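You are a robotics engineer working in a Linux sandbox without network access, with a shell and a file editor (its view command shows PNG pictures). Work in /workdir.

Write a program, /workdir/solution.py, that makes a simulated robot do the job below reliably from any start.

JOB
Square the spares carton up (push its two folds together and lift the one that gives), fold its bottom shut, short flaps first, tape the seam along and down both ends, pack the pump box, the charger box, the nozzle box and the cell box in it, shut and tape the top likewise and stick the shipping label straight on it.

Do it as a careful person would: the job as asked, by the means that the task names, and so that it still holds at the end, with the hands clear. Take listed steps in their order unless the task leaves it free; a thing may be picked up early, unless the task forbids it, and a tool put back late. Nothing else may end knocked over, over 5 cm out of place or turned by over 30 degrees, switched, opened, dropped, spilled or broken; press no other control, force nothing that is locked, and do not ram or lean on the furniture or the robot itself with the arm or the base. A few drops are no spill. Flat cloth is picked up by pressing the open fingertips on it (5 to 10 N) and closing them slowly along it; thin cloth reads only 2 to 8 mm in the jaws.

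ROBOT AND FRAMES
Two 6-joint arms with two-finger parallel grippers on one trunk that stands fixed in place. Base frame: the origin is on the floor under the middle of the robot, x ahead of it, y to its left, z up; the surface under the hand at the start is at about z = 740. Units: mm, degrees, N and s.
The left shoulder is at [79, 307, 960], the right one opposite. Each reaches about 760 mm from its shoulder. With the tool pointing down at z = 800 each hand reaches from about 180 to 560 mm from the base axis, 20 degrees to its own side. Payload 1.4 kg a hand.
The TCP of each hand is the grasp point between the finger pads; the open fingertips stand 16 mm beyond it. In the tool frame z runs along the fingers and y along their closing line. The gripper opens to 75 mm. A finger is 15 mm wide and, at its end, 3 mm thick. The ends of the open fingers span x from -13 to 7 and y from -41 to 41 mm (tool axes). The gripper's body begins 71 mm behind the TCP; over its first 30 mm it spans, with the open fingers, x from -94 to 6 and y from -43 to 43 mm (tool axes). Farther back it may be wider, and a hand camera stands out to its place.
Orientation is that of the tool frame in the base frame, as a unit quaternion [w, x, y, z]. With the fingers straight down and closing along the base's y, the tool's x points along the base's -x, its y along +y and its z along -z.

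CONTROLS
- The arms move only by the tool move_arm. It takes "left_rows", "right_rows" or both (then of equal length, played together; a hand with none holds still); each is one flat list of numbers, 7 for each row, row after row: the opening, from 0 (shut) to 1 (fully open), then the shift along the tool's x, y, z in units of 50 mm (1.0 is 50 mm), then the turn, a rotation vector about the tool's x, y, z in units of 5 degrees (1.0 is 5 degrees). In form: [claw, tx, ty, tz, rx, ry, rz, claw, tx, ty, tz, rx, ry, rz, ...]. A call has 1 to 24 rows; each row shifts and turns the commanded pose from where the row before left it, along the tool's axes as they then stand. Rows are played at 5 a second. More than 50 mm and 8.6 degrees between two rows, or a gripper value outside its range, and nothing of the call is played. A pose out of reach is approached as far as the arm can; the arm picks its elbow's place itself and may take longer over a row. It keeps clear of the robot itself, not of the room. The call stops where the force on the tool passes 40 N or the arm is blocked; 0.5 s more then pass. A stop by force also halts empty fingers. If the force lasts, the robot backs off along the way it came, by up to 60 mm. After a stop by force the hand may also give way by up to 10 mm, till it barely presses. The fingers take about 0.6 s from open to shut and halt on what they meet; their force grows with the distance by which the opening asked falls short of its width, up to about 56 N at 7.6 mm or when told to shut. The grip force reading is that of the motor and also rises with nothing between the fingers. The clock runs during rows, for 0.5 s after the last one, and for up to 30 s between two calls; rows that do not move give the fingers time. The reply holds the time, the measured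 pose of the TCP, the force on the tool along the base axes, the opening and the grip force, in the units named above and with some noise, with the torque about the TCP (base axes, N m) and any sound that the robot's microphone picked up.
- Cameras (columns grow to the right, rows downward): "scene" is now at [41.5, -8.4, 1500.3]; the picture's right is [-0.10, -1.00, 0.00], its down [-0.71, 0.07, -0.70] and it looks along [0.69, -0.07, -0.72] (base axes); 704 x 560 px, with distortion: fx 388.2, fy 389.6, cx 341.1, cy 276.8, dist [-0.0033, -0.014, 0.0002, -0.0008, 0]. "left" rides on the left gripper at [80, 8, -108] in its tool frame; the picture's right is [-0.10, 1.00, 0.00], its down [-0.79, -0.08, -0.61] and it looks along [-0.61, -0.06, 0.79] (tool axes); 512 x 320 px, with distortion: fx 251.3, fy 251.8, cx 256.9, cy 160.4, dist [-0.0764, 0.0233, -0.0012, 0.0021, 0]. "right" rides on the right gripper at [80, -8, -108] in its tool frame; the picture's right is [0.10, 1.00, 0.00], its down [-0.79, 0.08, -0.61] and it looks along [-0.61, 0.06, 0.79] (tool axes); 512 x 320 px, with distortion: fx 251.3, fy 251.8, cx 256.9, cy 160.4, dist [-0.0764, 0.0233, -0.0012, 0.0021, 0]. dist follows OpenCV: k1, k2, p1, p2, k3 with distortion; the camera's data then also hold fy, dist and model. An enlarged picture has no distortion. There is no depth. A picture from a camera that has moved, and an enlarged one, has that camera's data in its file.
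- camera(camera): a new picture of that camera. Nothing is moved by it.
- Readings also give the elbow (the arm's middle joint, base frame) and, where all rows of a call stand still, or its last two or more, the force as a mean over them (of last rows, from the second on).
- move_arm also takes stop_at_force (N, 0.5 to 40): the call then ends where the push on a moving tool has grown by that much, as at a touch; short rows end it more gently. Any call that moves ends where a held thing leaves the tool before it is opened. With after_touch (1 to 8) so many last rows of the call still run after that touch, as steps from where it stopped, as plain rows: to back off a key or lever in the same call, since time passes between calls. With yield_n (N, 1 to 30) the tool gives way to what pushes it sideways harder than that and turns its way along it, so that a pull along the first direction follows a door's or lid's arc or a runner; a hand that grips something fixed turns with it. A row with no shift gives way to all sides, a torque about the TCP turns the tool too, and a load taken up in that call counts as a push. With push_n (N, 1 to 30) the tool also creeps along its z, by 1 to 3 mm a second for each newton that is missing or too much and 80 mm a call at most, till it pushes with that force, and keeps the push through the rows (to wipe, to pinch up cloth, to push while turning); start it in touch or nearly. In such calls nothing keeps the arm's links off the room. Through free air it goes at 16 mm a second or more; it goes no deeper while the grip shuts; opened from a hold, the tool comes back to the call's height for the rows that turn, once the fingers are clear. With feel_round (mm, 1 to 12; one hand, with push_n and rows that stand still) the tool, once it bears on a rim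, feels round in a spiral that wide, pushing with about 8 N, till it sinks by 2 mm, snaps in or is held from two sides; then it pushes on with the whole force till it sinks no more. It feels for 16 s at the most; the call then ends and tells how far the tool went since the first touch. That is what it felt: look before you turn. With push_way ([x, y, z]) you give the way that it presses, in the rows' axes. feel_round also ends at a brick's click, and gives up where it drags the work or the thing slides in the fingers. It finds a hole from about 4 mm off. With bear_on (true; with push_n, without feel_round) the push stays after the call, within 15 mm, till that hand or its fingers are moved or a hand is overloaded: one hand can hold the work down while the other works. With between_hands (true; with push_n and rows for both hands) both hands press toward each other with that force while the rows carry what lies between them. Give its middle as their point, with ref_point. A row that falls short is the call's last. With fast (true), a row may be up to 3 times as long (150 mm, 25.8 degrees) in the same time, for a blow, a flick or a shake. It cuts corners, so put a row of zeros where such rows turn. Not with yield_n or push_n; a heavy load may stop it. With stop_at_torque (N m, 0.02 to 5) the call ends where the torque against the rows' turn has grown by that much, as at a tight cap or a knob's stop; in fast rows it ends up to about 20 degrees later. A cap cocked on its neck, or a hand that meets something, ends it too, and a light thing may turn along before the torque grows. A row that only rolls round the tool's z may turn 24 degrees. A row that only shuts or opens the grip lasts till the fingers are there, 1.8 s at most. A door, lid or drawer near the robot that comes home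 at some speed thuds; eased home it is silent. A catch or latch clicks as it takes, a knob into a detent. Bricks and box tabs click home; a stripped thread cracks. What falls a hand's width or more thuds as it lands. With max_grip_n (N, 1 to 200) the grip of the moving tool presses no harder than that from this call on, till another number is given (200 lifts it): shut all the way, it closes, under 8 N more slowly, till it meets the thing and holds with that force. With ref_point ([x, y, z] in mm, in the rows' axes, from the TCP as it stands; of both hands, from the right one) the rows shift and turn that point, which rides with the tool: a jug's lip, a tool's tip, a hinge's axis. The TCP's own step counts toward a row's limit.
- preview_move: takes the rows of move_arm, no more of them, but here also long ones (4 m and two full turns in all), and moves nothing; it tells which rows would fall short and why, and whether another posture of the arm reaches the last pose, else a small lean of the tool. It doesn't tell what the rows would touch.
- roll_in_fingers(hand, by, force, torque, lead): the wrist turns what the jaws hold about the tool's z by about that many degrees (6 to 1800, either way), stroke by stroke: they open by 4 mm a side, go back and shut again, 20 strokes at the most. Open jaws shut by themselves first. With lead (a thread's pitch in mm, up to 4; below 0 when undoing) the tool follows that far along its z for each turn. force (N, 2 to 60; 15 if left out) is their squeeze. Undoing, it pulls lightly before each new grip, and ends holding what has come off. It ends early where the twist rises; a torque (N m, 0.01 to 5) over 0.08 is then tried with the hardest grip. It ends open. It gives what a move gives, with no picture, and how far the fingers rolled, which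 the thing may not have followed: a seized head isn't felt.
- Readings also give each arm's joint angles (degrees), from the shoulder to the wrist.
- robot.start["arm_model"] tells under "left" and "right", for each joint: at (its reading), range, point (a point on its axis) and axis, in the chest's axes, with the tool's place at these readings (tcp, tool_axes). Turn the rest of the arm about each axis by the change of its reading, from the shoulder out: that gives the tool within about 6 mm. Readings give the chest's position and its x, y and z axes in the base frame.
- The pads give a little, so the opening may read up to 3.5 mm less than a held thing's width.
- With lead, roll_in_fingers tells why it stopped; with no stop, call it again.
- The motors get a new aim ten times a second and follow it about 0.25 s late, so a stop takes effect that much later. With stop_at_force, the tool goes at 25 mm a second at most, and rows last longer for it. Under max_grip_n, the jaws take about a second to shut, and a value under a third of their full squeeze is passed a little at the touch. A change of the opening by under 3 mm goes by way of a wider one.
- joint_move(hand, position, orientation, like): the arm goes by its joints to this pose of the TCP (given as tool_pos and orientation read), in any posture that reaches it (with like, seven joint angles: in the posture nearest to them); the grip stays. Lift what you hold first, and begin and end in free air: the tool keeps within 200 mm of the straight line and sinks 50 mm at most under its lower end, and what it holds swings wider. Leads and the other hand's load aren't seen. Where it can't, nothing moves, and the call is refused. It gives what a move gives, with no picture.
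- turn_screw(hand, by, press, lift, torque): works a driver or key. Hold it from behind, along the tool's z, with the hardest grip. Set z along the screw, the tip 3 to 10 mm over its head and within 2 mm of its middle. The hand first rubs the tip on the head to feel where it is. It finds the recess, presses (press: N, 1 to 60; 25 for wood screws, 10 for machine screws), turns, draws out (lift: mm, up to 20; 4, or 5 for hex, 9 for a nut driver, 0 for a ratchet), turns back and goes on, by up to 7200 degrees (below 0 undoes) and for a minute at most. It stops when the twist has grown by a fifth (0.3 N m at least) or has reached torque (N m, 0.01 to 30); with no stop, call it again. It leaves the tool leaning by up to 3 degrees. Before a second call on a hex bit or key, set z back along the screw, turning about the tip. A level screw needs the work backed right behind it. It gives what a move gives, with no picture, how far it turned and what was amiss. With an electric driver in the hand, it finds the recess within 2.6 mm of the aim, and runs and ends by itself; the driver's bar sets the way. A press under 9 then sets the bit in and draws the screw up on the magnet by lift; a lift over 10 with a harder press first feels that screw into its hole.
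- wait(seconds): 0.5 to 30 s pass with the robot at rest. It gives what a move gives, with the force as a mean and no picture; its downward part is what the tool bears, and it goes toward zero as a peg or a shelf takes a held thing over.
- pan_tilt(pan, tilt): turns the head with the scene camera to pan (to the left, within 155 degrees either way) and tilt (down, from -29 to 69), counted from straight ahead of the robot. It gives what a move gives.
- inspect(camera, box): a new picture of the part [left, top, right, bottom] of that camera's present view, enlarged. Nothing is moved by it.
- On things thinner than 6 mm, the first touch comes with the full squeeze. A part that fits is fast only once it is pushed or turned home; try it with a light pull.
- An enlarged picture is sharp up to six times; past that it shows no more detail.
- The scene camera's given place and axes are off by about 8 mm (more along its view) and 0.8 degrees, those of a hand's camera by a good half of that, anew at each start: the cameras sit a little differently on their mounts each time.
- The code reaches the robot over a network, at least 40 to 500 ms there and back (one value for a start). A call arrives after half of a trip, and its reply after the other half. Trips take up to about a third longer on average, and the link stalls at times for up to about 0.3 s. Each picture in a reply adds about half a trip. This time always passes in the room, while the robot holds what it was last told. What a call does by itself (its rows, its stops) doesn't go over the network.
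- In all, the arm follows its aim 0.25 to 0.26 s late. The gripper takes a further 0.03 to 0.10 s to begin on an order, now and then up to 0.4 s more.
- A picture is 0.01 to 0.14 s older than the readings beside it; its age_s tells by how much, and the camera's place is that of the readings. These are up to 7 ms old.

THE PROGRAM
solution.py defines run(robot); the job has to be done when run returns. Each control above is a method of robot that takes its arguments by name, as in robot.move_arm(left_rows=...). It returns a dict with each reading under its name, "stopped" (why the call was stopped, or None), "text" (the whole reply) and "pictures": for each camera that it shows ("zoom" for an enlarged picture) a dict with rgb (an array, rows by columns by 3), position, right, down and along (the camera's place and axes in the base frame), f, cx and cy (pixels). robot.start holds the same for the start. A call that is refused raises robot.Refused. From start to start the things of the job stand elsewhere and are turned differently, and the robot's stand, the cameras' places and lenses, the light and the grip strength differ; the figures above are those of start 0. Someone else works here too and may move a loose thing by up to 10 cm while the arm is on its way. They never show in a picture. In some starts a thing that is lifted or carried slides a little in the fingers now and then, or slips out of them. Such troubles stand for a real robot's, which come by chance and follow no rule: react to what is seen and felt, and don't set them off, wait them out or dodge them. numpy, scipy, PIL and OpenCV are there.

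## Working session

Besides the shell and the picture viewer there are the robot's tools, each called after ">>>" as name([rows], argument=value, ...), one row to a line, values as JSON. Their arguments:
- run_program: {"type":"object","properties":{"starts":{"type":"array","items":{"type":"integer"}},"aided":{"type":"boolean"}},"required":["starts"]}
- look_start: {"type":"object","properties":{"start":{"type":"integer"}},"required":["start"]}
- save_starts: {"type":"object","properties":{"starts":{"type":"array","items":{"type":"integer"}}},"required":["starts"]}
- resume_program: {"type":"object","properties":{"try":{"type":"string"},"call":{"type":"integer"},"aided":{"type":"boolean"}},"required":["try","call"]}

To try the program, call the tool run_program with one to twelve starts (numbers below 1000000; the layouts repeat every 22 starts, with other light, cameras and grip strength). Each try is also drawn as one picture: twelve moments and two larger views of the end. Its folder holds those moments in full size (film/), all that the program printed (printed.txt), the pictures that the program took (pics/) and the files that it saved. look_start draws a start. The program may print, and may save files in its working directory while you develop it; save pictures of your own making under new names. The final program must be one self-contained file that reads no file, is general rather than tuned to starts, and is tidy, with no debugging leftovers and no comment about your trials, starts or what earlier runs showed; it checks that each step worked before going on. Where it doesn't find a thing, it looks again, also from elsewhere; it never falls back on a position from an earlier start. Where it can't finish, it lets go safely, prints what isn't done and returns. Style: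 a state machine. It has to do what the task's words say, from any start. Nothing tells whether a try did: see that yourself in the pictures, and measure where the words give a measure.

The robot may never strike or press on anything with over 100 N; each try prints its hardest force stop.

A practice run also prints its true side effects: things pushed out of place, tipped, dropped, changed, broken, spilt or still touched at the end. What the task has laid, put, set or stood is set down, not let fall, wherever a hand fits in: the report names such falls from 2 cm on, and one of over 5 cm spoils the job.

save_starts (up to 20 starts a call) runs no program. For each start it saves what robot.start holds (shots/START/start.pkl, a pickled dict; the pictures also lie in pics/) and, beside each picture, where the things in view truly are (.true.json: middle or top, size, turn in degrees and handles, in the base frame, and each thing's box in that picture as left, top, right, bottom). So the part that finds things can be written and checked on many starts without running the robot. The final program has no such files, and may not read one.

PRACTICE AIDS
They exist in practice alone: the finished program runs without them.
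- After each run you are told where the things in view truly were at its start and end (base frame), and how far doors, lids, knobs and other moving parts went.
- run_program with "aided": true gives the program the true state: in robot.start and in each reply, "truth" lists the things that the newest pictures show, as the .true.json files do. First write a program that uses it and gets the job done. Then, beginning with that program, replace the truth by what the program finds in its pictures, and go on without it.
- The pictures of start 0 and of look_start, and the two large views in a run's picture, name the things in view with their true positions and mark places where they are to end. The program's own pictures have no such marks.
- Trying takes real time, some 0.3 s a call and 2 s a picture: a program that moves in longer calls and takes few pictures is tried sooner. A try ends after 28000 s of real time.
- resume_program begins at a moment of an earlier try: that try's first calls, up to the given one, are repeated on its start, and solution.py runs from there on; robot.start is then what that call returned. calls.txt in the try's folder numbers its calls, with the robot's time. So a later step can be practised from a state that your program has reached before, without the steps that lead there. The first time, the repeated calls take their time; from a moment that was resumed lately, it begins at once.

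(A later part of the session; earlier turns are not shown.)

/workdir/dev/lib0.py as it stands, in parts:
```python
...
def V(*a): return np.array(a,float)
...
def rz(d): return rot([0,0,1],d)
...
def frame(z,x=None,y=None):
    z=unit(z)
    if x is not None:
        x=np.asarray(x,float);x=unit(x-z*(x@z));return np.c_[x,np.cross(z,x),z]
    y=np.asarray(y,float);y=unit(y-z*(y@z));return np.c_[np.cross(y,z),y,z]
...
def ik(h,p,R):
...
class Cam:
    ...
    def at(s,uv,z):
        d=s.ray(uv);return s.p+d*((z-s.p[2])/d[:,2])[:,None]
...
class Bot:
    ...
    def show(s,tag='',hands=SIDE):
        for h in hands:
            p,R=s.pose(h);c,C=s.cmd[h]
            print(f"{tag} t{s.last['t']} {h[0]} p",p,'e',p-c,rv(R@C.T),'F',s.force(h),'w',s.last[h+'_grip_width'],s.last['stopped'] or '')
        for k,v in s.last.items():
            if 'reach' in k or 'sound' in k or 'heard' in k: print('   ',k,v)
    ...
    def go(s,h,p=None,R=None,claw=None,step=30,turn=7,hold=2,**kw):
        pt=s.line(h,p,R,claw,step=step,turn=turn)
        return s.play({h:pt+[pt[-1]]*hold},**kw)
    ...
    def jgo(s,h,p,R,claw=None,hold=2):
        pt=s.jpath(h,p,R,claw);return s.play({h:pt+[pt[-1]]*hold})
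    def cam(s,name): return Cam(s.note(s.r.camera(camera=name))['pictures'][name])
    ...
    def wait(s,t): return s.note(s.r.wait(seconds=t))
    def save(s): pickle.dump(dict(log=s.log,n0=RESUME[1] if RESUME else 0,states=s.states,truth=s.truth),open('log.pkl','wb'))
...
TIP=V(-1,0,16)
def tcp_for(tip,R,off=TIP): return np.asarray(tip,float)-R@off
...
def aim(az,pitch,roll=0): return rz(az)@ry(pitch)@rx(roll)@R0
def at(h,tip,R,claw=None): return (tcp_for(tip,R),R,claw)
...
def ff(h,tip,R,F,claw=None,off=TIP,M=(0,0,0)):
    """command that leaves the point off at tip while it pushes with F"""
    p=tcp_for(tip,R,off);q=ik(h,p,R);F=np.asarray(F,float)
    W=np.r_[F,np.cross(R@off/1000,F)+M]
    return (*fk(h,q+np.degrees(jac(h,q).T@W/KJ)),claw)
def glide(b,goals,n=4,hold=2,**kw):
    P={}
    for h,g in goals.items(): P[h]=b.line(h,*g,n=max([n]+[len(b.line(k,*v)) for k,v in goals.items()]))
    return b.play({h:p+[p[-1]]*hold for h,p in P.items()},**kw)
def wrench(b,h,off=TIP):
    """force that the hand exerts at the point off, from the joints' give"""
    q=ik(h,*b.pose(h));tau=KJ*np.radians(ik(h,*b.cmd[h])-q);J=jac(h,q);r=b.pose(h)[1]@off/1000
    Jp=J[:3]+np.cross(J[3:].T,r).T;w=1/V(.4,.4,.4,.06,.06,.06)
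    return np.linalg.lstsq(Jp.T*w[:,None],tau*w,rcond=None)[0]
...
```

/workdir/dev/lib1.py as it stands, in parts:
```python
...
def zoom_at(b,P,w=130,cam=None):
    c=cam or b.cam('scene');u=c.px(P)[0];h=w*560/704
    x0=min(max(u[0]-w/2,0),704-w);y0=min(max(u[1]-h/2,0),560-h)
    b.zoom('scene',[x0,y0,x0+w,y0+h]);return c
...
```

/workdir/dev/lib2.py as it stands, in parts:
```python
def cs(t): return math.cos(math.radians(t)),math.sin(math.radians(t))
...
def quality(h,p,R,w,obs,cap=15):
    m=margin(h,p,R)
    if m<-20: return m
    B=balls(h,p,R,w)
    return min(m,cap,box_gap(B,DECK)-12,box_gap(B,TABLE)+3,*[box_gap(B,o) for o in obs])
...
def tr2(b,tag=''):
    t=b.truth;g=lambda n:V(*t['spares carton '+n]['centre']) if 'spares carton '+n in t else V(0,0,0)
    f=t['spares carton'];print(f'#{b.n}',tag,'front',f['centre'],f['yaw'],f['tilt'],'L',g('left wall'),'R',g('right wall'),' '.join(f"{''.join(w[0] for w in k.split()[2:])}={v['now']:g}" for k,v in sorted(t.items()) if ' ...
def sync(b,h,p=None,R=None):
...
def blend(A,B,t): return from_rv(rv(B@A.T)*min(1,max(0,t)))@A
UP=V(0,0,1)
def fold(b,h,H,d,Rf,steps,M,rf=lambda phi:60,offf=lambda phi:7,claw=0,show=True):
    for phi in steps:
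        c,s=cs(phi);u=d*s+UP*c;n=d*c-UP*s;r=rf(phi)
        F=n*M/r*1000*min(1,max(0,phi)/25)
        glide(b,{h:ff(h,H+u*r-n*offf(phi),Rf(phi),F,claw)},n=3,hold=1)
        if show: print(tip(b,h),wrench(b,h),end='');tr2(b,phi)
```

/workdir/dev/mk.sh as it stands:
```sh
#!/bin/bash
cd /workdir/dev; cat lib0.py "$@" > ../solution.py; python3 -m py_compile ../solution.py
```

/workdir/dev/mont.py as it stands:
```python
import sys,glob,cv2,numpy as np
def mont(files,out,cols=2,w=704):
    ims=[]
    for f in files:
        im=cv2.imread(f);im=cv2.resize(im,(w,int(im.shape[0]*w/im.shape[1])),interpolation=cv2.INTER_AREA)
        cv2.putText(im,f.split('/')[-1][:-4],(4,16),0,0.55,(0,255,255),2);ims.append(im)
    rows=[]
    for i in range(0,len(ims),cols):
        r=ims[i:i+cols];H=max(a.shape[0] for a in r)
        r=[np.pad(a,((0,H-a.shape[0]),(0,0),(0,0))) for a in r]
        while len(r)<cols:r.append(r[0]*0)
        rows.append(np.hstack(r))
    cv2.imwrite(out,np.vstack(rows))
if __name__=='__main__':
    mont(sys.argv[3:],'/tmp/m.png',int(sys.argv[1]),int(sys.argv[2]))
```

```bash
cd /workdir/dev; cat >> lib2.py <<'E'
def pose_true(b,zh=923):
    t=b.truth;L=V(*t['spares carton left wall']['centre']);R=V(*t['spares carton right wall']['centre'])
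    if L[1]<R[1]: L,R=R,L
    C=(L+R)/2;C[2]=zh;psi=math.degrees(math.atan2(R[0]-L[0],L[1]-R[1]));Y=rz(psi);return C,psi,Y[:,0],Y[:,1]
E
cat > e8.py <<'E'
RESUME=('026_start18',102)
def run(robot):
    b=Bot(robot)
    C=V(434,-156,923);Y=rz(5);ex,ey=Y[:,0],Y[:,1]
    A=frame([0.25,-0.85,-0.45],x=[0,0,-1]);B=frame([0.25,-0.1,-0.94],x=[0,1,0])
    b.jgo('left',*at('left',C+ey*155+UP*62,A,0))
    fold(b,'left',C+ey*121+ex*8,-ey,lambda p:blend(A,B,(p-10)/100),(0,15,30,45,60,75,90,105,120,135,140),0.22,lambda p:62 if p<80 else 55,show=False);tr2(b)
    b.go('left',*at('left',C+ey*75+UP*5,B,0));b.go('left',*at('left',C+ey*90+UP*110,frame([0.45,-0.5,-0.74],x=[0,1,0]),0));tr2(b)
    b.go('right',b.cmd['right'][0]+V(0,-30,30));b.cam('scene');tr2(b)
    C,psi,ex,ey=pose_true(b,927);print(C,psi)
    S=aim(-25,25,-60)
    b.jgo('left',*at('left',C-ex*150+ey*150+UP*90,S,0));b.go('left',*at('left',C-ex*115-ey*35-UP*20,S,0));b.go('left',*at('left',C-ex*88-ey*35-UP*20,S,0),step=8);tr2(b)
    R0_=frame([0.42,0.3,-0.85],x=[0,-1,0]);R1=frame([0.1,0.4,-0.9],x=[0,-1,0]);H=C+ex*85-ey*45
    print(ik('right',tcp_for(H+UP*100,R0_),R0_))
    b.go('right',b.cmd['right'][0]+V(0,-30,130));b.jgo('right',*at('right',H+UP*100+ex*22,R0_,0));b.go('right',*at('right',H+UP*72+ex*15,R0_,0));b.cam('scene')
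    fold(b,'right',H,-ex,lambda p:blend(R0_,R1,(p-10)/60),(0,10,20,30,45,60,75,90),0.3,lambda p:72 if p<50 else 60)
    c=b.cam('scene');zoom_at(b,C,260,c)
    b.save()
E
./mk.sh lib1.py lib2.py e8.py; python3 - <<'E'
exec(open('lib0.py').read());exec(open('lib1.py').read());exec(open('lib2.py').read())
C=V(434,-156,923);Y=rz(5);ex,ey=Y[:,0],Y[:,1]
A=frame([0.25,-0.85,-0.45],x=[0,0,-1]);B=frame([0.25,-0.1,-0.94],x=[0,1,0]);S=aim(-25,25,-60)
R0_=frame([0.42,0.3,-0.85],x=[0,-1,0]);R1=frame([0.1,0.4,-0.9],x=[0,-1,0]);H=C+ex*85-ey*45
for h,t,R in [('left',C+ey*155+UP*62,A),('left',C+ey*80-UP*40,B),('left',C+ey*75+UP*5,B),('left',C+ey*90+UP*110,frame([0.45,-0.5,-0.74],x=[0,1,0])),('left',C-ex*150+ey*150+UP*90,S),('left',C-ex*115-ey*35-UP*20,S),('right',H+UP*104+ex*22,R0_),('right',H-ex*60,R1)]:
    print(h,ik(h,tcp_for(t,R),R),quality(h,tcp_for(t,R),R,0,[]))
E
```

```text
left [ 27.2   8.4 111.9   6.2  49.8 -25.5] 15
left [ 51.4  58.3  37.4  70.3  97.8 -40.3] 11.656078782221496
left None -99.0
left [ 48.9  21.2  74.7  41.9  90.6 -49.9] 15
left [ 68.7 -20.3 137.4   5.8 128.8  82. ] 15
left [ 71.2  31.1 107.9 -15.  130.8  83.8] -7.065382211337926
right [ 13.2  25.   65.1  60.6  78.6 -77.9] 15
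right [  9.9  23.1  86.1  60.2  67.6 -79.3] 15
```

```bash
cd /workdir/dev; python3 - <<'E'
exec(open('lib0.py').read());exec(open('lib1.py').read());exec(open('lib2.py').read())
C=V(434,-156,923);Y=rz(5);ex,ey=Y[:,0],Y[:,1]
B=frame([0.28,-0.28,-0.92],x=[0,1,0]);B2=frame([0.35,-0.5,-0.8],x=[0,1,0])
for h,t,R in [('left',C+ey*80-UP*40,B),('left',C+ey*65+UP*5,B),('left',C+ey*75+UP*5,B2)]:
    print(h,ik(h,tcp_for(t,R),R),quality(h,tcp_for(t,R),R,0,[]))
BODY=(C-UP*50,Y,V(87,122,137))
out=[]
for az in range(-70,20,10):
  for p in range(15,60,5):
    for r in range(-120,121,20):
        R=aim(az,p,r);t=C-ex*92-ey*35-UP*16
        out.append((round(min(quality('left',tcp_for(t-ex*d,R),R,0,[BODY],25) for d in (0,25)),1),az,p,r))
print(sorted(out)[::-1][:12])
E
```

```text
left [ 49.6  43.4  65.4  48.   91.8 -43.2] 15
left [ 50.6  47.8  47.4  61.6  92.2 -42.3] 15
left [ 48.   28.9  83.9  30.1  85.7 -47. ] 15
[(15.5, 0, 15, 80), (14.4, -10, 15, 80), (14.2, -10, 20, 60), (13.6, -10, 25, 60), (13.6, -10, 20, 80), (13.1, -20, 15, 40), (12.8, -20, 20, 40), (12.7, -10, 25, 80), (12.5, -20, 15, 60), (12.4, -10, 30, 60), (12.4, -10, 25, 100), (12.4, -20, 15, 80)]
```

```bash
cd /workdir/dev; sed -i 's/B=frame(\[0.25,-0.1,-0.94\],x=\[0,1,0\])/B=frame([0.28,-0.28,-0.92],x=[0,1,0])/; s/S=aim(-25,25,-60)/S=aim(-10,25,60)/; s/C+ey\*75+UP\*5,B,0/C+ey*65+UP*5,B,0/; s/120,135,140),0.22/120,130,135),0.22/' e8.py; ./mk.sh lib1.py lib2.py e8.py
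```

```text
(no output)
```

>>> resume_program(try="026_start18", call=102, aided=true)

```text
start 18: the program ran to its end; ended at 297 s after 33 calls; force stops 0; side effects: sp carton is still touched; sp carton back bottom is still touched; picture: runs/027_start18/film.png
truly, at the start (base frame, mm): spares carton middle [425.0, -50.0, 742.0], turned -90.0 degrees; pump box middle [311.0, 191.0, 757.0], turned 59.0 degrees; spares carton inside top [380.0, -50.0, 828.0], turned -90.0 degrees; charger box middle [534.0, 256.0, 757.0], turned 55.0 degrees; nozzle box middle [419.0, 256.0, 754.0], turned 120.0 degrees; cell box middle [472.0, 149.0, 751.0], turned -112.0 degrees; shipping label middle [665.0, 160.0, 815.0], turned -90.0 degrees; spares carton front bottom flap middle [331.0, -50.0, 742.0], turned to 0.0 degrees (shut 90.0, open 0.0); spares carton left bottom flap middle [335.0, -15.0, 749.0], turned to 0.0 degrees (shut 90.0, open 0.0); spares carton back bottom flap middle [331.0, -220.0, 752.0], turned to 0.0 degrees (shut 90.0, open 0.0); spares carton left wall middle [425.0, -15.0, 749.0], turned to 2.0 degrees (shut 90.0, open 0.0); spares carton back wall middle [425.0, -220.0, 752.0], turned to 178.0 degrees (shut 90.0, open 0.0); spares carton front top flap middle [519.0, -50.0, 742.0], turned to 0.0 degrees (shut 90.0, open 0.0); spares carton left top flap middle [515.0, -15.0, 749.0], turned to 0.0 degrees (shut 90.0, open 0.0); spares carton back top flap middle [519.0, -220.0, 752.0], turned to 0.0 degrees (shut 90.0, open 0.0); folded teal t-shirt middle [307.0, 496.0, 769.0], turned -89.0 degrees
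truly, at the end (base frame, mm): spares carton middle [335.0, -164.0, 876.0], turned -89.0 degrees; pump box middle [311.0, 191.0, 757.0], turned 59.0 degrees; spares carton inside top [422.0, -163.0, 921.0], turned -89.0 degrees; charger box middle [534.0, 256.0, 757.0], turned 55.0 degrees; nozzle box middle [419.0, 256.0, 754.0], turned 120.0 degrees; cell box middle [472.0, 149.0, 751.0], turned -112.0 degrees; shipping label middle [665.0, 160.0, 815.0], turned -90.0 degrees; spares carton back bottom flap middle [496.0, -163.0, 968.0], turned to 17.5 degrees (shut 90.0, open 0.0); spares carton front bottom flap middle [334.0, -164.0, 970.0], turned to -1.1 degrees (shut 90.0, open 0.0); spares carton right bottom flap middle [423.0, -242.0, 928.0], turned to 83.7 degrees (shut 90.0, open 0.0); spares carton back wall middle [509.0, -163.0, 876.0], turned to 90.7 degrees (shut 90.0, open 0.0); spares carton front top flap middle [340.0, -164.0, 783.0], turned to 6.0 degrees (shut 90.0, open 0.0); spares carton right wall middle [424.0, -285.0, 876.0], turned to 89.3 degrees (shut 90.0, open 0.0); spares carton left bottom flap middle [421.0, -84.0, 931.0], turned to 79.8 degrees (shut 90.0, open 0.0); spares carton left wall middle [421.0, -42.0, 876.0], turned to 89.3 degrees (shut 90.0, open 0.0); spares carton back top flap middle [509.0, -163.0, 783.0], turned to -0.2 degrees (shut 90.0, open 0.0)
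truly, parts that move: spares carton front bottom flap turns from 90 (shut) to 0 (open) degrees: 0 at the start, -1.1 to 0.9 on the way, -1.1 at the end; spares carton left bottom flap turns from 90 (shut) to 0 (open) degrees: 0 at the start, 0 to 147.2 on the way, 79.8 at the end; spares carton back bottom flap turns from 90 (shut) to 0 (open) degrees: 0 at the start, -1.4 to 17.5 on the way, 17.5 at the end; spares carton left wall turns from 90 (shut) to 0 (open) degrees: 2 at the start, 2 to 89.3 on the way, 89.3 at the end; spares carton back wall turns from 90 (shut) to 0 (open) degrees: 178 at the start, 90.7 to 178 on the way, 90.7 at the end; spares carton front top flap turns from 90 (shut) to 0 (open) degrees: 0 at the start, -2.5 to 6 on the way, 6 at the end; spares carton left top flap turns from 90 (shut) to 0 (open) degrees: 0 at the start, 0 to 0.9 on the way, 0.8 at the end; spares carton back top flap turns from 90 (shut) to 0 (open) degrees: 0 at the start, -0.2 to 6.5 on the way, -0.2 at the end
#114  front [347.0, -160.0, 876.0] -85.0 90 L [423. -35. 876.] R [ 445. -277.  876.] btf=3.7 bw=92.3 ftf=-2.3 lbf=147.2 lw=87.7 rbf=83 rw=87.7
#116  front [347.0, -160.0, 876.0] -85.0 90 L [423. -34. 876.] R [ 445. -277.  876.] btf=3.5 bw=92.3 ftf=-2.2 lbf=103.9 lw=87.7 rbf=83 rw=87.7
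#118  front [343.0, -161.0, 876.0] -85.0 90 L [418. -35. 876.] R [ 440. -277.  876.] bw=92.3 lbf=96.7 lw=87.7 rbf=82.9 rw=87.7
[ 429. -156.  927.] 5.194428907734806
#121  front [346.0, -158.0, 876.0] -89.0 90 L [432. -39. 876.] R [ 434. -283.  876.] btf=1.7 bw=92.4 lbf=79.1 lw=87.6 rbf=82.7 rw=87.6
[ 13.9  18.2  74.6  57.8  79.  -77.3]
[ 533.4 -191.1 1003.3] [-1.  -0.2  0.2]#126 0 front [347.0, -164.0, 876.0] -88.0 90 L [429. -42. 876.] R [ 438. -285.  876.] bbf=1.6 bw=92 ftf=1.6 lbf=79.1 lw=88 rbf=82.7 rw=88
[ 518.9 -193.1 1003.3] [-2.1 -0.2 -0.4]#127 10 front [342.0, -163.0, 876.0] -89.0 90 L [427. -42. 877.] R [ 430. -286.  877.] bbf=6.6 bw=91.6 ftf=1.9 lbf=79 lw=88.4 rbf=82.7 rw=88.4
[ 506.9 -194.2 1002.9] [-3.5  0.1 -1.8]#128 20 front [339.0, -163.0, 876.0] -89.0 89 L [425. -42. 878.] R [ 428. -286.  878.] bbf=11.3 bw=91.1 ftf=2.2 lbf=79 lw=88.9 rbf=82.8 rw=88.9
[ 497.6 -191.8  999.9] [-4.6 -0.4 -2.7]#129 30 front [338.0, -163.0, 876.0] -89.0 89 L [424. -41. 878.] R [ 427. -285.  878.] bbf=15.6 bw=90.7 ftf=3.1 lbf=79 lw=89.3 rbf=83 rw=89.3
[ 494.4 -193.   998.9] [-5.1 -0.2 -4.9]#130 45 front [336.0, -164.0, 876.0] -89.0 89 L [421. -42. 877.] R [ 424. -285.  877.] bbf=16.1 bw=90.7 ftf=5.1 lbf=79.1 lw=89.3 rbf=83.1 rw=89.3
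[ 495.7 -192.1  993.5] [ -2.9   0.6 -10.8]#131 60 front [335.0, -164.0, 876.0] -89.0 90 L [421. -42. 876.] R [ 424. -285.  876.] bbf=16.3 bw=90.7 ftf=6 lbf=79.2 lw=89.3 rbf=83.2 rw=89.3
[ 502.9 -194.8  982.1] [ -3.3   1.  -10.8]#132 75 front [335.0, -164.0, 876.0] -89.0 90 L [421. -42. 876.] R [ 424. -285.  876.] bbf=17.1 bw=90.7 ftf=6 lbf=79.5 lw=89.3 rbf=83.5 rw=89.3
[ 508.8 -193.1  976.4] [ -1.7   1.3 -12.3]#133 90 front [335.0, -164.0, 876.0] -89.0 90 L [421. -42. 876.] R [ 424. -285.  876.] bbf=17.4 bw=90.7 ftf=6 lbf=79.7 lw=89.3 rbf=83.7 rw=89.3
```

```bash
cd /workdir; ls runs/027_start18/pics runs/027_start18/film; python3 dev/mont.py 2 700 $(ls runs/027_start18/pics/*.png | tail -4)
```

```text
runs/027_start18/film:
00_219s.png
01_235s.png
02_235s.png
03_248s.png
04_262s.png
05_271s.png
06_271s.png
07_285s.png
08_285s.png
09_297s.png
10_297s.png
11_297s.png

runs/027_start18/pics:
157_scene.json
157_scene.png
165_scene.json
165_scene.png
174_scene.json
174_scene.png
175_zoom.json
175_zoom.png
```

View /tmp/m.png

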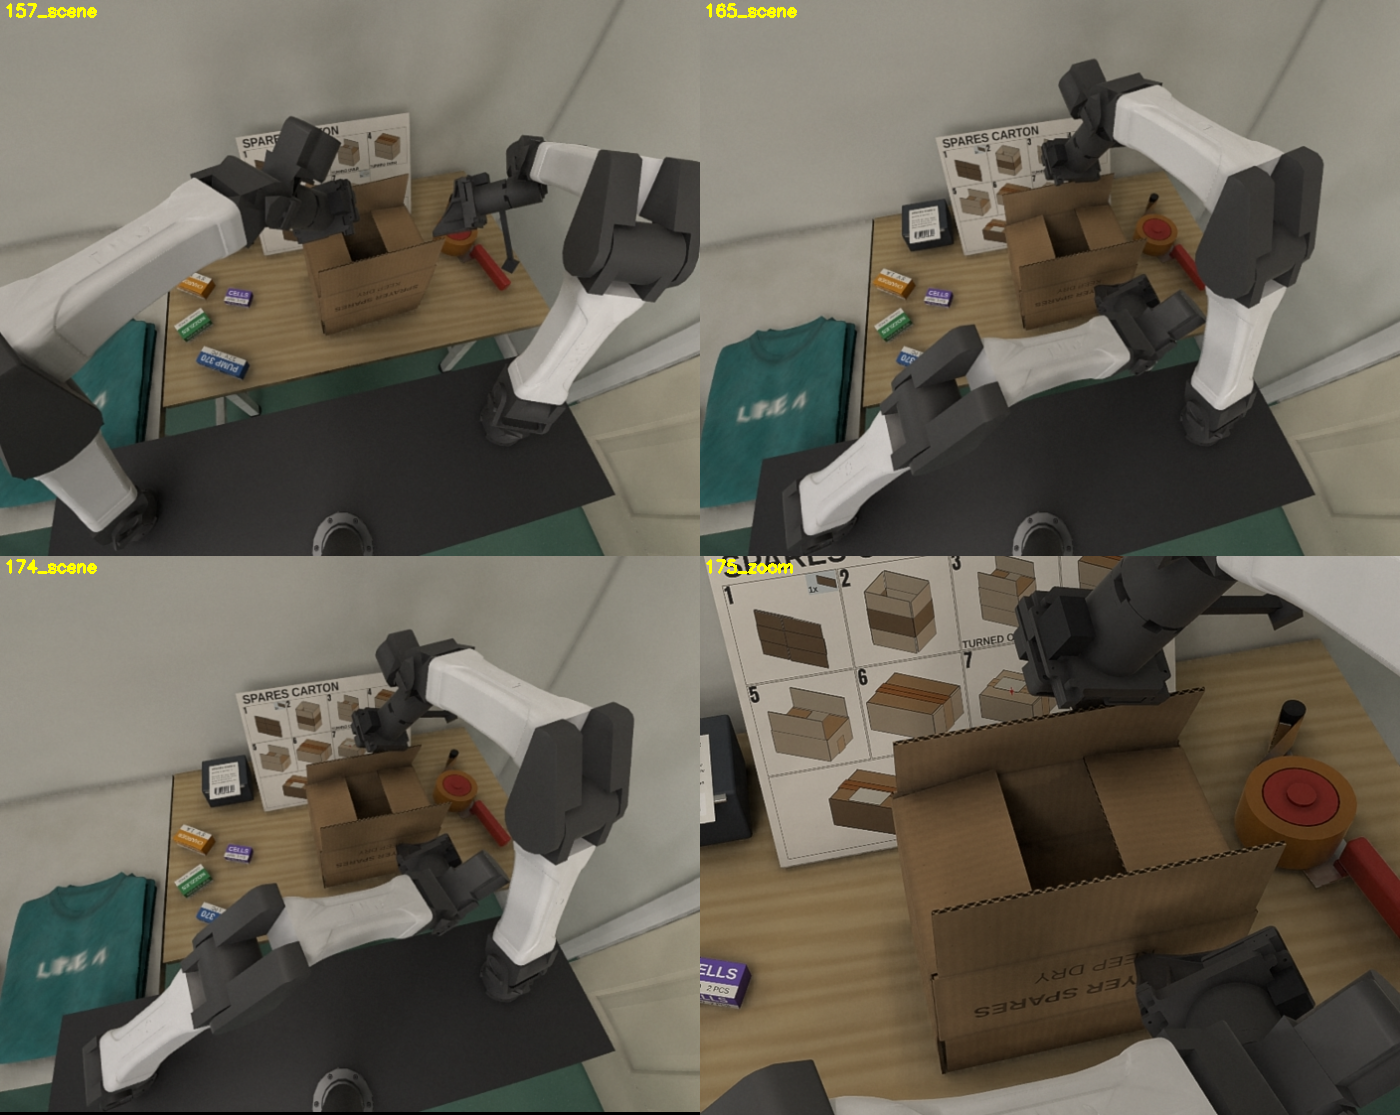

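```bash
cd /workdir/dev; cat > e9.py <<'E'
RESUME=('026_start18',102)
def run(robot):
    b=Bot(robot)
    C=V(434,-156,923);Y=rz(5);ex,ey=Y[:,0],Y[:,1]
    A=frame([0.25,-0.85,-0.45],x=[0,0,-1]);B=frame([0.28,-0.28,-0.92],x=[0,1,0])
    b.jgo('left',*at('left',C+ey*155+UP*62,A,0));Rf=lambda p:blend(A,B,(p-10)/100);H=C+ey*121+ex*8
    fold(b,'left',H,-ey,Rf,(0,15,30,45,60,75,90,105,120),0.22,lambda p:62 if p<80 else 55,show=False);tr2(b)
    def rel():
        fold(b,'left',H,-ey,Rf,(100,80,60,40),0,lambda p:55,show=False);tr2(b,'rel');b.wait(5);tr2(b,'5s')
    rel()
    for T in (1,10,30):
        fold(b,'left',H,-ey,Rf,(90,120),0.22,lambda p:55,show=False);b.wait(T);print(wrench(b,'left'),end='');tr2(b,T);rel()
    fold(b,'left',H,-ey,Rf,(90,120,135),0.22,lambda p:55,show=False);b.wait(10);print(wrench(b,'left'),end='');tr2(b);rel();b.wait(30);tr2(b)
    b.save()
E
sed -i "s/f=t\['spares carton'\];print(f'#{b.n}',tag,'front',f\['centre'\],f\['yaw'\],f\['tilt'\],'L'/f=t['spares carton'];print(f'#{b.n}',tag,f['tilt'],'L'/" lib2.py; ./mk.sh lib1.py lib2.py e9.py
```

```text
(no output)
```

>>> resume_program(try="026_start18", call=102, aided=true)

```text
start 18: the program ran to its end; ended at 416 s after 49 calls; force stops 0; side effects: sp carton right is still touched; sp carton right bottom is still touched; picture: runs/028_start18/film.png
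truly, at the start (base frame, mm): spares carton middle [425.0, -50.0, 742.0], turned -90.0 degrees; pump box middle [311.0, 191.0, 757.0], turned 59.0 degrees; spares carton inside top [380.0, -50.0, 828.0], turned -90.0 degrees; charger box middle [534.0, 256.0, 757.0], turned 55.0 degrees; nozzle box middle [419.0, 256.0, 754.0], turned 120.0 degrees; cell box middle [472.0, 149.0, 751.0], turned -112.0 degrees; shipping label middle [665.0, 160.0, 815.0], turned -90.0 degrees; spares carton front bottom flap middle [331.0, -50.0, 742.0], turned to 0.0 degrees (shut 90.0, open 0.0); spares carton left bottom flap middle [335.0, -15.0, 749.0], turned to 0.0 degrees (shut 90.0, open 0.0); spares carton back bottom flap middle [331.0, -220.0, 752.0], turned to 0.0 degrees (shut 90.0, open 0.0); spares carton left wall middle [425.0, -15.0, 749.0], turned to 2.0 degrees (shut 90.0, open 0.0); spares carton back wall middle [425.0, -220.0, 752.0], turned to 178.0 degrees (shut 90.0, open 0.0); spares carton front top flap middle [519.0, -50.0, 742.0], turned to 0.0 degrees (shut 90.0, open 0.0); spares carton left top flap middle [515.0, -15.0, 749.0], turned to 0.0 degrees (shut 90.0, open 0.0); spares carton back top flap middle [519.0, -220.0, 752.0], turned to 0.0 degrees (shut 90.0, open 0.0); folded teal t-shirt middle [307.0, 496.0, 769.0], turned -89.0 degrees
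truly, at the end (base frame, mm): spares carton middle [346.0, -159.0, 876.0], turned -85.0 degrees; pump box middle [311.0, 191.0, 757.0], turned 59.0 degrees; spares carton inside top [433.0, -151.0, 921.0], turned -85.0 degrees; charger box middle [534.0, 256.0, 757.0], turned 55.0 degrees; nozzle box middle [419.0, 256.0, 754.0], turned 120.0 degrees; cell box middle [472.0, 149.0, 751.0], turned -112.0 degrees; spares carton right bottom flap middle [442.0, -233.0, 929.0], turned to 82.8 degrees (shut 90.0, open 0.0); spares carton right wall middle [444.0, -275.0, 876.0], turned to 87.7 degrees (shut 90.0, open 0.0); spares carton left bottom flap middle [424.0, -74.0, 912.0], turned to 104.6 degrees (shut 90.0, open 0.0); spares carton left wall middle [422.0, -33.0, 876.0], turned to 87.7 degrees (shut 90.0, open 0.0); spares carton front bottom flap middle [346.0, -159.0, 970.0], turned to -0.0 degrees (shut 90.0, open 0.0); spares carton back bottom flap middle [521.0, -149.0, 970.0], turned to -1.1 degrees (shut 90.0, open 0.0); spares carton right top flap middle [444.0, -275.0, 786.0], turned to -0.0 degrees (shut 90.0, open 0.0); spares carton back wall middle [520.0, -149.0, 876.0], turned to 92.3 degrees (shut 90.0, open 0.0); spares carton left top flap middle [422.0, -33.0, 787.0], turned to 0.7 degrees (shut 90.0, open 0.0); spares carton front top flap middle [345.0, -159.0, 783.0], turned to -1.8 degrees (shut 90.0, open 0.0)
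truly, parts that move: spares carton front bottom flap turns from 90 (shut) to 0 (open) degrees: 0 at the start, 0 to 0.9 on the way, -0 at the end; spares carton left bottom flap turns from 90 (shut) to 0 (open) degrees: 0 at the start, 0 to 148 on the way, 104.6 at the end; spares carton back bottom flap turns from 90 (shut) to 0 (open) degrees: 0 at the start, -1.3 to 0 on the way, -1.1 at the end; spares carton left wall turns from 90 (shut) to 0 (open) degrees: 2 at the start, 2 to 87.7 on the way, 87.7 at the end; spares carton back wall turns from 90 (shut) to 0 (open) degrees: 178 at the start, 92.3 to 178 on the way, 92.3 at the end; spares carton front top flap turns from 90 (shut) to 0 (open) degrees: 0 at the start, -2.4 to 0 on the way, -1.8 at the end; spares carton left top flap turns from 90 (shut) to 0 (open) degrees: 0 at the start, 0 to 0.8 on the way, 0.7 at the end; spares carton back top flap turns from 90 (shut) to 0 (open) degrees: 0 at the start, 0 to 0 on the way, 0 at the end
#112  90 L [422. -35. 876.] R [ 445. -277.  876.] bw=92.3 ftf=-2.4 lbf=124 lw=87.7 rbf=83 rw=87.7
#116 rel 90 L [422. -35. 876.] R [ 445. -277.  876.] bw=92.3 ftf=-2.4 lbf=96.1 lw=87.7 rbf=82.9 rw=87.7
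#117 5s 90 L [422. -35. 876.] R [ 445. -277.  876.] bw=92.3 ftf=-2.4 lbf=93.2 lw=87.7 rbf=82.9 rw=87.7
[ 0.3  1.7 -3.3]#120 1 90 L [422. -34. 876.] R [ 445. -277.  876.] bw=92.3 ftf=-2.4 lbf=126.2 lw=87.7 rbf=82.9 rw=87.7
#124 rel 90 L [422. -34. 876.] R [ 445. -277.  876.] bw=92.3 ftf=-2.4 lbf=93.8 lw=87.7 rbf=82.9 rw=87.7
#125 5s 90 L [422. -34. 876.] R [ 445. -277.  876.] bw=92.3 ftf=-2.4 lbf=93 lw=87.7 rbf=82.9 rw=87.7
[ 0.2  1.9 -3.2]#128 10 90 L [422. -34. 876.] R [ 445. -277.  876.] bw=92.3 ftf=-2.4 lbf=126.7 lw=87.7 rbf=82.9 rw=87.7
#132 rel 90 L [422. -34. 876.] R [ 445. -277.  876.] bw=92.3 ftf=-2.4 lbf=99.1 lw=87.7 rbf=82.9 rw=87.7
#133 5s 90 L [422. -34. 876.] R [ 445. -277.  876.] bw=92.3 ftf=-2.4 lbf=98.5 lw=87.7 rbf=82.9 rw=87.7
[ 0.2  1.9 -2.6]#136 30 90 L [422. -33. 876.] R [ 445. -276.  876.] bw=92.4 ftf=-2.4 lbf=128.6 lw=87.6 rbf=82.9 rw=87.6
#140 rel 90 L [422. -33. 876.] R [ 445. -276.  876.] bw=92.3 ftf=-2.4 lbf=102.1 lw=87.7 rbf=82.9 rw=87.7
#141 5s 90 L [422. -33. 876.] R [ 445. -276.  876.] bw=92.3 ftf=-2.4 lbf=101.5 lw=87.7 rbf=82.9 rw=87.7
[-0.2  2.4 -0.7]#145  90 L [422. -33. 876.] R [ 444. -276.  876.] bw=92.4 ftf=-2.4 lbf=148 lw=87.6 rbf=82.9 rw=87.6
#149 rel 90 L [422. -33. 876.] R [ 444. -276.  876.] bw=92.4 ftf=-2.4 lbf=105.5 lw=87.6 rbf=82.8 rw=87.6
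#150 5s 90 L [422. -33. 876.] R [ 444. -276.  876.] bw=92.4 ftf=-2.4 lbf=105.4 lw=87.6 rbf=82.8 rw=87.6
#151  90 L [422. -33. 876.] R [ 444. -275.  876.] bw=92.3 ftf=-2.4 lbf=104.6 lw=87.7 rbf=82.8 rw=87.7
```

```bash
cd /workdir/dev; cat > e10.py <<'E'
RESUME=('028_start18',151)
def run(robot):
    b=Bot(robot)
    C=V(433,-154,923);Y=rz(5);ex,ey=Y[:,0],Y[:,1]
    LS=aim(-65,30,-50)
    b.jgo('left',*at('left',C+ey*160+UP*50,LS,0));b.go('left',*at('left',C+ey*150-UP*18,LS,0));b.go('right',b.cmd['right'][0]+V(0,-30,0));b.go('left',*at('left',C+ey*124-UP*18,LS,0),step=8);tr2(b)
    R1=frame([0.2,0.15,-0.94],x=[0,-1,0]);H=C-ey*121+ex*8
    b.go('right',b.cmd['right'][0]+V(0,0,80));b.jgo('right',*at('right',H+ey*50+UP*60,R1,0))
    fold(b,'right',H,ey,lambda p:R1,(75,90,105,120,130),0.22,lambda p:55,show=False);b.wait(20);tr2(b)
    fold(b,'right',H,ey,lambda p:R1,(100,80,60,40),0,lambda p:55,show=False);tr2(b,'rel');b.go('right',b.cmd['right'][0]+V(0,0,80))
    b.go('left',b.cmd['left'][0]+V(0,30,0));tr2(b)
    C,psi,ex,ey=pose_true(b,927);print(C,psi)
    S=aim(-10,25,60)
    b.go('left',b.cmd['left'][0]+V(-110,20,0));b.jgo('left',*at('left',C-ex*130+ey*150,S,0));b.go('left',*at('left',C-ex*125-ey*35-UP*20,S,0));b.go('left',*at('left',C-ex*88-ey*35-UP*20,S,0),step=8);tr2(b)
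    R0_=frame([0.3,0.3,-0.9],x=[0,-1,0]);R1=frame([0.1,0.4,-0.9],x=[0,-1,0]);H=C+ex*85-ey*45
    b.jgo('right',*at('right',H+UP*100+ex*22,R0_,0));b.go('right',*at('right',H+UP*72+ex*15,R0_,0))
    fold(b,'right',H,-ex,lambda p:blend(R0_,R1,(p-10)/60),(0,10,20,30,45,60,75,90),0.3,lambda p:72 if p<50 else 60)
    c=b.cam('scene');zoom_at(b,C,260,c)
    b.save()
E
./mk.sh lib1.py lib2.py e10.py; python3 - <<'E'
exec(open('lib0.py').read());exec(open('lib1.py').read());exec(open('lib2.py').read())
C=V(433,-154,923);Y=rz(5);ex,ey=Y[:,0],Y[:,1];H=C+ex*85-ey*45
for h,t,R in [('left',C+ey*124-UP*18,aim(-65,30,-50)),('left',C+ey*154-ex*110-UP*18,aim(-65,30,-50)),('left',C-ex*130+ey*150,aim(-10,25,60)),('right',H+UP*104+ex*22,frame([0.3,0.3,-0.9],x=[0,-1,0]))]:
    print(h,ik(h,tcp_for(t,R),R),quality(h,tcp_for(t,R),R,0,[]))
E
```

```text
left [ 29.3  20.5 118.1 -13.2  59.7  30.3] 15
left [ 37.1   0.1 144.  -21.   66.1  35.2] 14.817945911808131
left [ 77.8  12.5 125.2   3.4 147.1 -14. ] 15
right [ 12.8  36.3  44.   77.9  76.9 -77.5] 10.093790176932202
```

>>> resume_program(try="028_start18", call=151, aided=true)

```text
start 18: the program ran to its end; ended at 488 s after 34 calls; force stops 0; side effects: sp carton right bottom is still touched; picture: runs/029_start18/film.png
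truly, at the start (base frame, mm): spares carton middle [425.0, -50.0, 742.0], turned -90.0 degrees; pump box middle [311.0, 191.0, 757.0], turned 59.0 degrees; spares carton inside top [380.0, -50.0, 828.0], turned -90.0 degrees; charger box middle [534.0, 256.0, 757.0], turned 55.0 degrees; nozzle box middle [419.0, 256.0, 754.0], turned 120.0 degrees; cell box middle [472.0, 149.0, 751.0], turned -112.0 degrees; shipping label middle [665.0, 160.0, 815.0], turned -90.0 degrees; spares carton front bottom flap middle [331.0, -50.0, 742.0], turned to 0.0 degrees (shut 90.0, open 0.0); spares carton left bottom flap middle [335.0, -15.0, 749.0], turned to 0.0 degrees (shut 90.0, open 0.0); spares carton back bottom flap middle [331.0, -220.0, 752.0], turned to 0.0 degrees (shut 90.0, open 0.0); spares carton left wall middle [425.0, -15.0, 749.0], turned to 2.0 degrees (shut 90.0, open 0.0); spares carton back wall middle [425.0, -220.0, 752.0], turned to 178.0 degrees (shut 90.0, open 0.0); spares carton front top flap middle [519.0, -50.0, 742.0], turned to 0.0 degrees (shut 90.0, open 0.0); spares carton left top flap middle [515.0, -15.0, 749.0], turned to 0.0 degrees (shut 90.0, open 0.0); spares carton back top flap middle [519.0, -220.0, 752.0], turned to 0.0 degrees (shut 90.0, open 0.0); folded teal t-shirt middle [307.0, 496.0, 769.0], turned -89.0 degrees
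truly, at the end (base frame, mm): spares carton middle [346.0, -169.0, 876.0], turned -85.0 degrees; pump box middle [311.0, 191.0, 757.0], turned 59.0 degrees; spares carton inside top [433.0, -162.0, 921.0], turned -85.0 degrees; charger box middle [534.0, 256.0, 757.0], turned 55.0 degrees; nozzle box middle [419.0, 256.0, 754.0], turned 120.0 degrees; cell box middle [472.0, 149.0, 751.0], turned -112.0 degrees; shipping label middle [665.0, 160.0, 815.0], turned -90.0 degrees; spares carton right bottom flap middle [441.0, -244.0, 916.0], turned to 100.1 degrees (shut 90.0, open 0.0); spares carton front bottom flap middle [346.0, -169.0, 970.0], turned to -0.0 degrees (shut 90.0, open 0.0); spares carton right wall middle [443.0, -287.0, 876.0], turned to 87.7 degrees (shut 90.0, open 0.0); spares carton back bottom flap middle [521.0, -161.0, 970.0], turned to -1.1 degrees (shut 90.0, open 0.0); spares carton back wall middle [520.0, -161.0, 876.0], turned to 92.3 degrees (shut 90.0, open 0.0); spares carton front top flap middle [346.0, -169.0, 783.0], turned to -0.4 degrees (shut 90.0, open 0.0); spares carton left bottom flap middle [425.0, -87.0, 923.0], turned to 89.8 degrees (shut 90.0, open 0.0); spares carton back top flap middle [519.0, -161.0, 783.0], turned to 1.4 degrees (shut 90.0, open 0.0); spares carton left wall middle [423.0, -44.0, 876.0], turned to 87.7 degrees (shut 90.0, open 0.0)
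truly, parts that move: spares carton front bottom flap turns from 90 (shut) to 0 (open) degrees: 0 at the start, 0 to 0.9 on the way, -0 at the end; spares carton left bottom flap turns from 90 (shut) to 0 (open) degrees: 0 at the start, 0 to 148 on the way, 89.8 at the end; spares carton back bottom flap turns from 90 (shut) to 0 (open) degrees: 0 at the start, -1.3 to 0 on the way, -1.1 at the end; spares carton left wall turns from 90 (shut) to 0 (open) degrees: 2 at the start, 2 to 87.8 on the way, 87.7 at the end; spares carton back wall turns from 90 (shut) to 0 (open) degrees: 178 at the start, 92.2 to 178 on the way, 92.3 at the end; spares carton front top flap turns from 90 (shut) to 0 (open) degrees: 0 at the start, -2.4 to 0 on the way, -0.4 at the end; spares carton left top flap turns from 90 (shut) to 0 (open) degrees: 0 at the start, 0 to 0.8 on the way, 0.7 at the end; spares carton back top flap turns from 90 (shut) to 0 (open) degrees: 0 at the start, 0 to 1.4 on the way, 1.4 at the end
#155  90 L [420. -33. 876.] R [ 443. -275.  876.] bw=92.3 ftf=-2.4 lbf=102.5 lw=87.7 rbf=82.8 rw=87.7
#163  90 L [423. -43. 876.] R [ 443. -286.  876.] bw=92.3 lbf=89.8 lw=87.7 rbf=129.3 rw=87.7
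#167 rel 90 L [423. -44. 876.] R [ 443. -287.  876.] bw=92.3 lbf=89.8 lw=87.7 rbf=83 rw=87.7
#169  90 L [423. -44. 876.] R [ 443. -287.  876.] bw=92.3 lbf=89.8 lw=87.7 rbf=83 rw=87.7
[ 433.  -165.5  927. ] 4.705096977266242
  !! ['left hand out of reach, approached as far as the arm can: row 6 (row 6: the arm would meet the other arm; short by 18.0 mm and 0.0 degrees)']
#173  90 L [423. -44. 876.] R [ 443. -287.  876.] bw=92.3 lbf=89.8 lw=87.7 rbf=83 rw=87.7
  !! ['right hand out of reach, approached as far as the arm can: row 2 (row 2: the arm would meet the other arm; short by 8.0 mm and 1.0 degrees)']
  !! ['right hand out of reach, approached as far as the arm can: row 1 (row 1: the arm would meet the other arm; short by 22.0 mm and 2.0 degrees)']
  !! ['right hand out of reach, approached as far as the arm can: row 1 (row 1: the arm would meet the other arm; short by 10.0 mm and 1.0 degrees)']
[ 498.3 -220.5 1034.2] [0. 0. 0.]#176 0 90 L [423. -44. 876.] R [ 443. -287.  876.] bw=92.3 lbf=89.8 lw=87.7 rbf=83 rw=87.7
[ 504.3 -205.7  990.8] [-0.1  0.1  0.8]#177 10 90 L [423. -44. 876.] R [ 443. -287.  876.] bw=92.3 lbf=89.8 lw=87.7 rbf=83 rw=87.7
[ 478.5 -207.1  983.5] [-0.1 -0.   0.6]#178 20 90 L [423. -44. 876.] R [ 443. -287.  876.] bw=92.3 lbf=89.8 lw=87.7 rbf=83 rw=87.7
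[ 460.2 -208.9  975.3] [-0.4 -0.1  0.9]#179 30 90 L [423. -44. 876.] R [ 443. -287.  876.] bw=92.3 lbf=89.8 lw=87.7 rbf=83 rw=87.7
[ 446.1 -210.2  965.5] [-0.2 -0.1  0.8]#180 45 90 L [423. -44. 876.] R [ 443. -287.  876.] bw=92.3 lbf=89.8 lw=87.7 rbf=83 rw=87.7
[ 444.  -211.8  945.9] [-0.1  0.1 -0.2]#181 60 90 L [423. -44. 876.] R [ 443. -287.  876.] bw=92.3 lbf=89.8 lw=87.7 rbf=83 rw=87.7
[ 445.2 -211.7  932.7] [-0.2 -0.  -0. ]#182 75 90 L [423. -44. 876.] R [ 443. -287.  876.] bw=92.3 lbf=89.8 lw=87.7 rbf=87.4 rw=87.7
[ 446.5 -212.2  917.6] [ 0.6 -0.3 -0. ]#183 90 90 L [423. -44. 876.] R [ 443. -287.  876.] bw=92.3 lbf=89.8 lw=87.7 rbf=100.1 rw=87.7
```

```bash
cd /workdir/dev
python3 - <<'E'
import json
for s in range(22):
    T=json.load(open(f'/workdir/shots/{s}/pics/000_scene.true.json'));T=T['things'] if isinstance(T,dict) else T
    d={t['name']:t for t in T};c=d['spares carton']
    f=lambda n:'%4d,%4d,%4d'%(*d[n]['centre'][:2],d[n]['yaw']) if n in d else ' '*14
    print('%2d'%s,f('spares carton'),'|',*[f(n+' box')+' |' for n in('pump','charger','nozzle','cell')],f('shipping label'),'|',f('red tape gun'),[k for k in d if 'carton' not in k and 'box' not in k and 'label' not in k and 'gun' not in k][:2])
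E
```

```text
 0  475,-250, -90 |  453,  39, 179 |  632,  42,-110 |  601, -76,-162 |  438, -69,  41 |  715, -40, -90 |                ['folded teal t-shirt']
 1  366, -72, -78 |  389, 134,  94 |  487, 114,-169 |  482, 202, 139 |  303, 222, 156 |  683, 115, -83 |                ['folded teal t-shirt']
 2  475,-200, -90 |  365,  12, -88 |  526, -37,-163 |  481,  88,  75 |  428, -34, -80 |  715,  10, -90 |                ['folded teal t-shirt']
 3  475,-200, -90 |  365,  12, -88 |  609,  28,  12 |  499,  85, 136 |  581, 108, 103 |  715,  10, -90 |                ['folded teal t-shirt']
 4  346,-161, -79 |  272,  39, -68 |  419, 122, -94 |  417,  27,  23 |  304, 132,   8 |  610, 112,-112 |                []
 5  476,-155, -78 |  446,  77,-155 |  613,  42,-143 |  620, 143,-100 |  541, 159, -22 |  789, 113, -88 |                ['folded teal t-shirt']
 6  518,-122, -94 |  439,  80,  39 |  633, 194, -26 |  587,  93,  65 |  483, 203,  35 |  745, 181, -97 |                ['folded teal t-shirt']
 7  485,-156, -90 |  362, 126, -85 |  546, 121, 160 |  429,  11, 168 |  443, 107, 118 |  703, 136,-119 |                ['folded teal t-shirt']
 8  404,-274, -86 |  347, -13,  74 |  539, -60, -71 |  573,  29, 173 |  432, -56,  47 |  731,  32, -89 |                ['folded teal t-shirt']Traceback (most recent call last):
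  File "<stdin>", line 4, in <module>
KeyError: 'spares carton'
```

```bash
cd /workdir/dev; cat > t9.py <<'E'
import json
for s in range(22):
    d={}
    for cam in ('left','right','scene'):
        T=json.load(open(f'/workdir/shots/{s}/pics/000_{cam}.true.json'));T=T['things'] if isinstance(T,dict) else T
        d.update({t['name']:t for t in T})
    f=lambda n:'%4d,%4d,%4d'%(*d[n]['centre'][:2],d[n]['yaw']) if n in d else ' '*14
    print('%2d'%s,f('spares carton'),'|',*[f(n+' box')+' |' for n in('pump','charger','nozzle','cell')],f('shipping label'),'|',f('red tape gun'))
E
python3 t9.py | tail -13
```

```text
 9                |  515, -22,  -8 |  648, -14,  31 |  414,  59, -49 |  587,  92,-128 |  773,  66, -94 |               
10                |  433, 227,-172 |  617, 149, 107 |  447,  84, -84 |  374,  46,  -9 |  708, 193, -88 |               
11  446, -67, -93 |  380, 151, -86 |  372, 266, 177 |  568, 101,  37 |  487, 194, -74 |  677, 198, -91 |               
12  497, -66, -93 |  363, 169, -81 |  581, 155, 156 |  454, 225,  50 |  429, 115, -75 |  714, 208, -80 |               
13  475,-150, -90 |  458,  46,-168 |  600, 108, -92 |  491, 140,-174 |  398, 154, 172 |  715,  60, -90 |               
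14                |  415,  69, -79 |  602,  46, 127 |  491,  30,  74 |  488, 152,  69 |  715,  60, -90 |               
15  475,-200, -90 |  365,  12, -88 |  568, 108,  78 |  623,   2, -68 |  437,  34, 118 |  715,  10, -90 |               
16  475,-200, -90 |  369,  65,  38 |  505, 108,  38 |  580, -51,   1 |  604,  51,-140 |  715,  10, -90 |               
17  328,-101, -90 |  280, 138,-121 |  456,  62, 167 |  468, 203, 171 |  380, 177,  54 |  609, 188, -85 |               
18  425, -50, -90 |  311, 191,  59 |  534, 256,  55 |  419, 256, 120 |  472, 149,-112 |  665, 160, -90 |               
19  425,-200, -90 |  318, 107, 148 |  556, -24,-179 |  468,  -1, -90 |  390,  12, -95 |  665,  10, -90 |               
20  476,-236, -88 |  367, -11, -69 |  395,  98, -12 |  549,  91, 108 |  529, -37,-131 |  654,  93, -99 |               
21  525,-100, -90 |  388, 175, -94 |  671, 106,-120 |  568, 151,  22 |  504,  62, 119 |  765, 110, -90 |               
```

```bash
cd /workdir/dev; cat >> lib2.py <<'E'
def jaw_R(d,ex,lean,fwd):
    """fingers closing along the carton, leaning outward and forward; the camera on the robot's side"""
    c,s=cs(lean);z=d*s-UP*c;y=d*c+UP*s;c,s=cs(fwd);z=z*c+ex*s
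    R=frame(z,y=y);return R if R[:,0]@ex<0 else frame(z,y=-y)
def jaw_at(h,P,R,d,w,F=(0,0,0)):
    """the inner fingertip at P"""
    sg=np.sign(R[:,1]@d);return ff(h,P,R,F,w/75,off=TIP+V(0,sg*w/2,0))
E
cat > e11.py <<'E'
RESUME=('029_start18',169)
def run(robot):
    b=Bot(robot)
    C=V(433,-165.5,923);Y=rz(4.7);ex,ey=Y[:,0],Y[:,1]
    H=C-ey*121;d=ey;R=jaw_R(d,ex,25,15)
    b.jgo('right',*jaw_at('right',H+d*60+UP*70,R,d,75));b.go('right',*jaw_at('right',H+d*60+UP*15,R,d,75));tr2(b)
    for s,z,w in ((58,0,70),(52,-17,62),(42,-30,50),(34,-34,42)):
        glide(b,{'right':jaw_at('right',H+d*s+UP*z,R,d,w,V(0,0,-3))},n=3);tr2(b,w)
    glide(b,{'right':jaw_at('right',H+d*21-UP*36,R,d,26)[:2]+(0,)},n=5,max_grip_n=10);b.wait(6);tr2(b);b.show('',['right'])
    c=b.cam('scene');zoom_at(b,H,200,c)
    glide(b,{'right':jaw_at('right',H+d*45-UP*25,R,d,60)},n=4,max_grip_n=200);glide(b,{'right':jaw_at('right',H+d*60+UP*70,R,d,75)});tr2(b)
    C,psi,ex,ey=pose_true(b,927);print(C,psi)
    R0_=frame([0.3,0.3,-0.9],x=[0,-1,0]);R1=frame([0.1,0.4,-0.9],x=[0,-1,0]);H=C+ex*85-ey*25
    b.go('right',b.cmd['right'][0]+V(0,-40,40),claw=0);b.jgo('right',*at('right',H+UP*100+ex*22,R0_,0));b.go('right',*at('right',H+UP*72+ex*15,R0_,0))
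    S=aim(-30,25,60)
    b.go('left',b.cmd['left'][0]+V(-110,20,0));b.jgo('left',*at('left',C-ex*130+ey*150,S,0));b.go('left',*at('left',C-ex*115-ey*25-UP*20,S,0));b.go('left',*at('left',C-ex*89-ey*25-UP*20,S,0),step=8);tr2(b)
    fold(b,'right',H,-ex,lambda p:blend(R0_,R1,(p-10)/60),(0,10,20,30,45,60,75,90),0.3,lambda p:72 if p<50 else 60)
    c=b.cam('scene');zoom_at(b,C,260,c)
    b.save()
E
./mk.sh lib1.py lib2.py e11.py; python3 - <<'E'
exec(open('lib0.py').read());exec(open('lib1.py').read());exec(open('lib2.py').read())
C=V(433,-165,923);Y=rz(5);ex,ey=Y[:,0],Y[:,1];H=C+ex*85-ey*45
BODY=(C-UP*50,Y,V(87,122,137))
for h,t,R in [('left',C-ex*92-ey*25-UP*16,aim(-30,25,60)),('left',C-ex*115-ey*25-UP*16,aim(-30,25,60)),('left',C-ex*130+ey*150,aim(-30,25,60))]:
    print(h,ik(h,tcp_for(t,R),R),quality(h,tcp_for(t,R),R,0,[BODY]))
E
```

```text
left [ 74.   39.2  93.2  -9.4 129.  -37.8] 8.822574841909827
left [ 76.8  38.5  94.1  -8.3 131.3 -35.8] 15
left [ 74.8   3.7 140.4 -20.8 129.7 -37.3] 15
```

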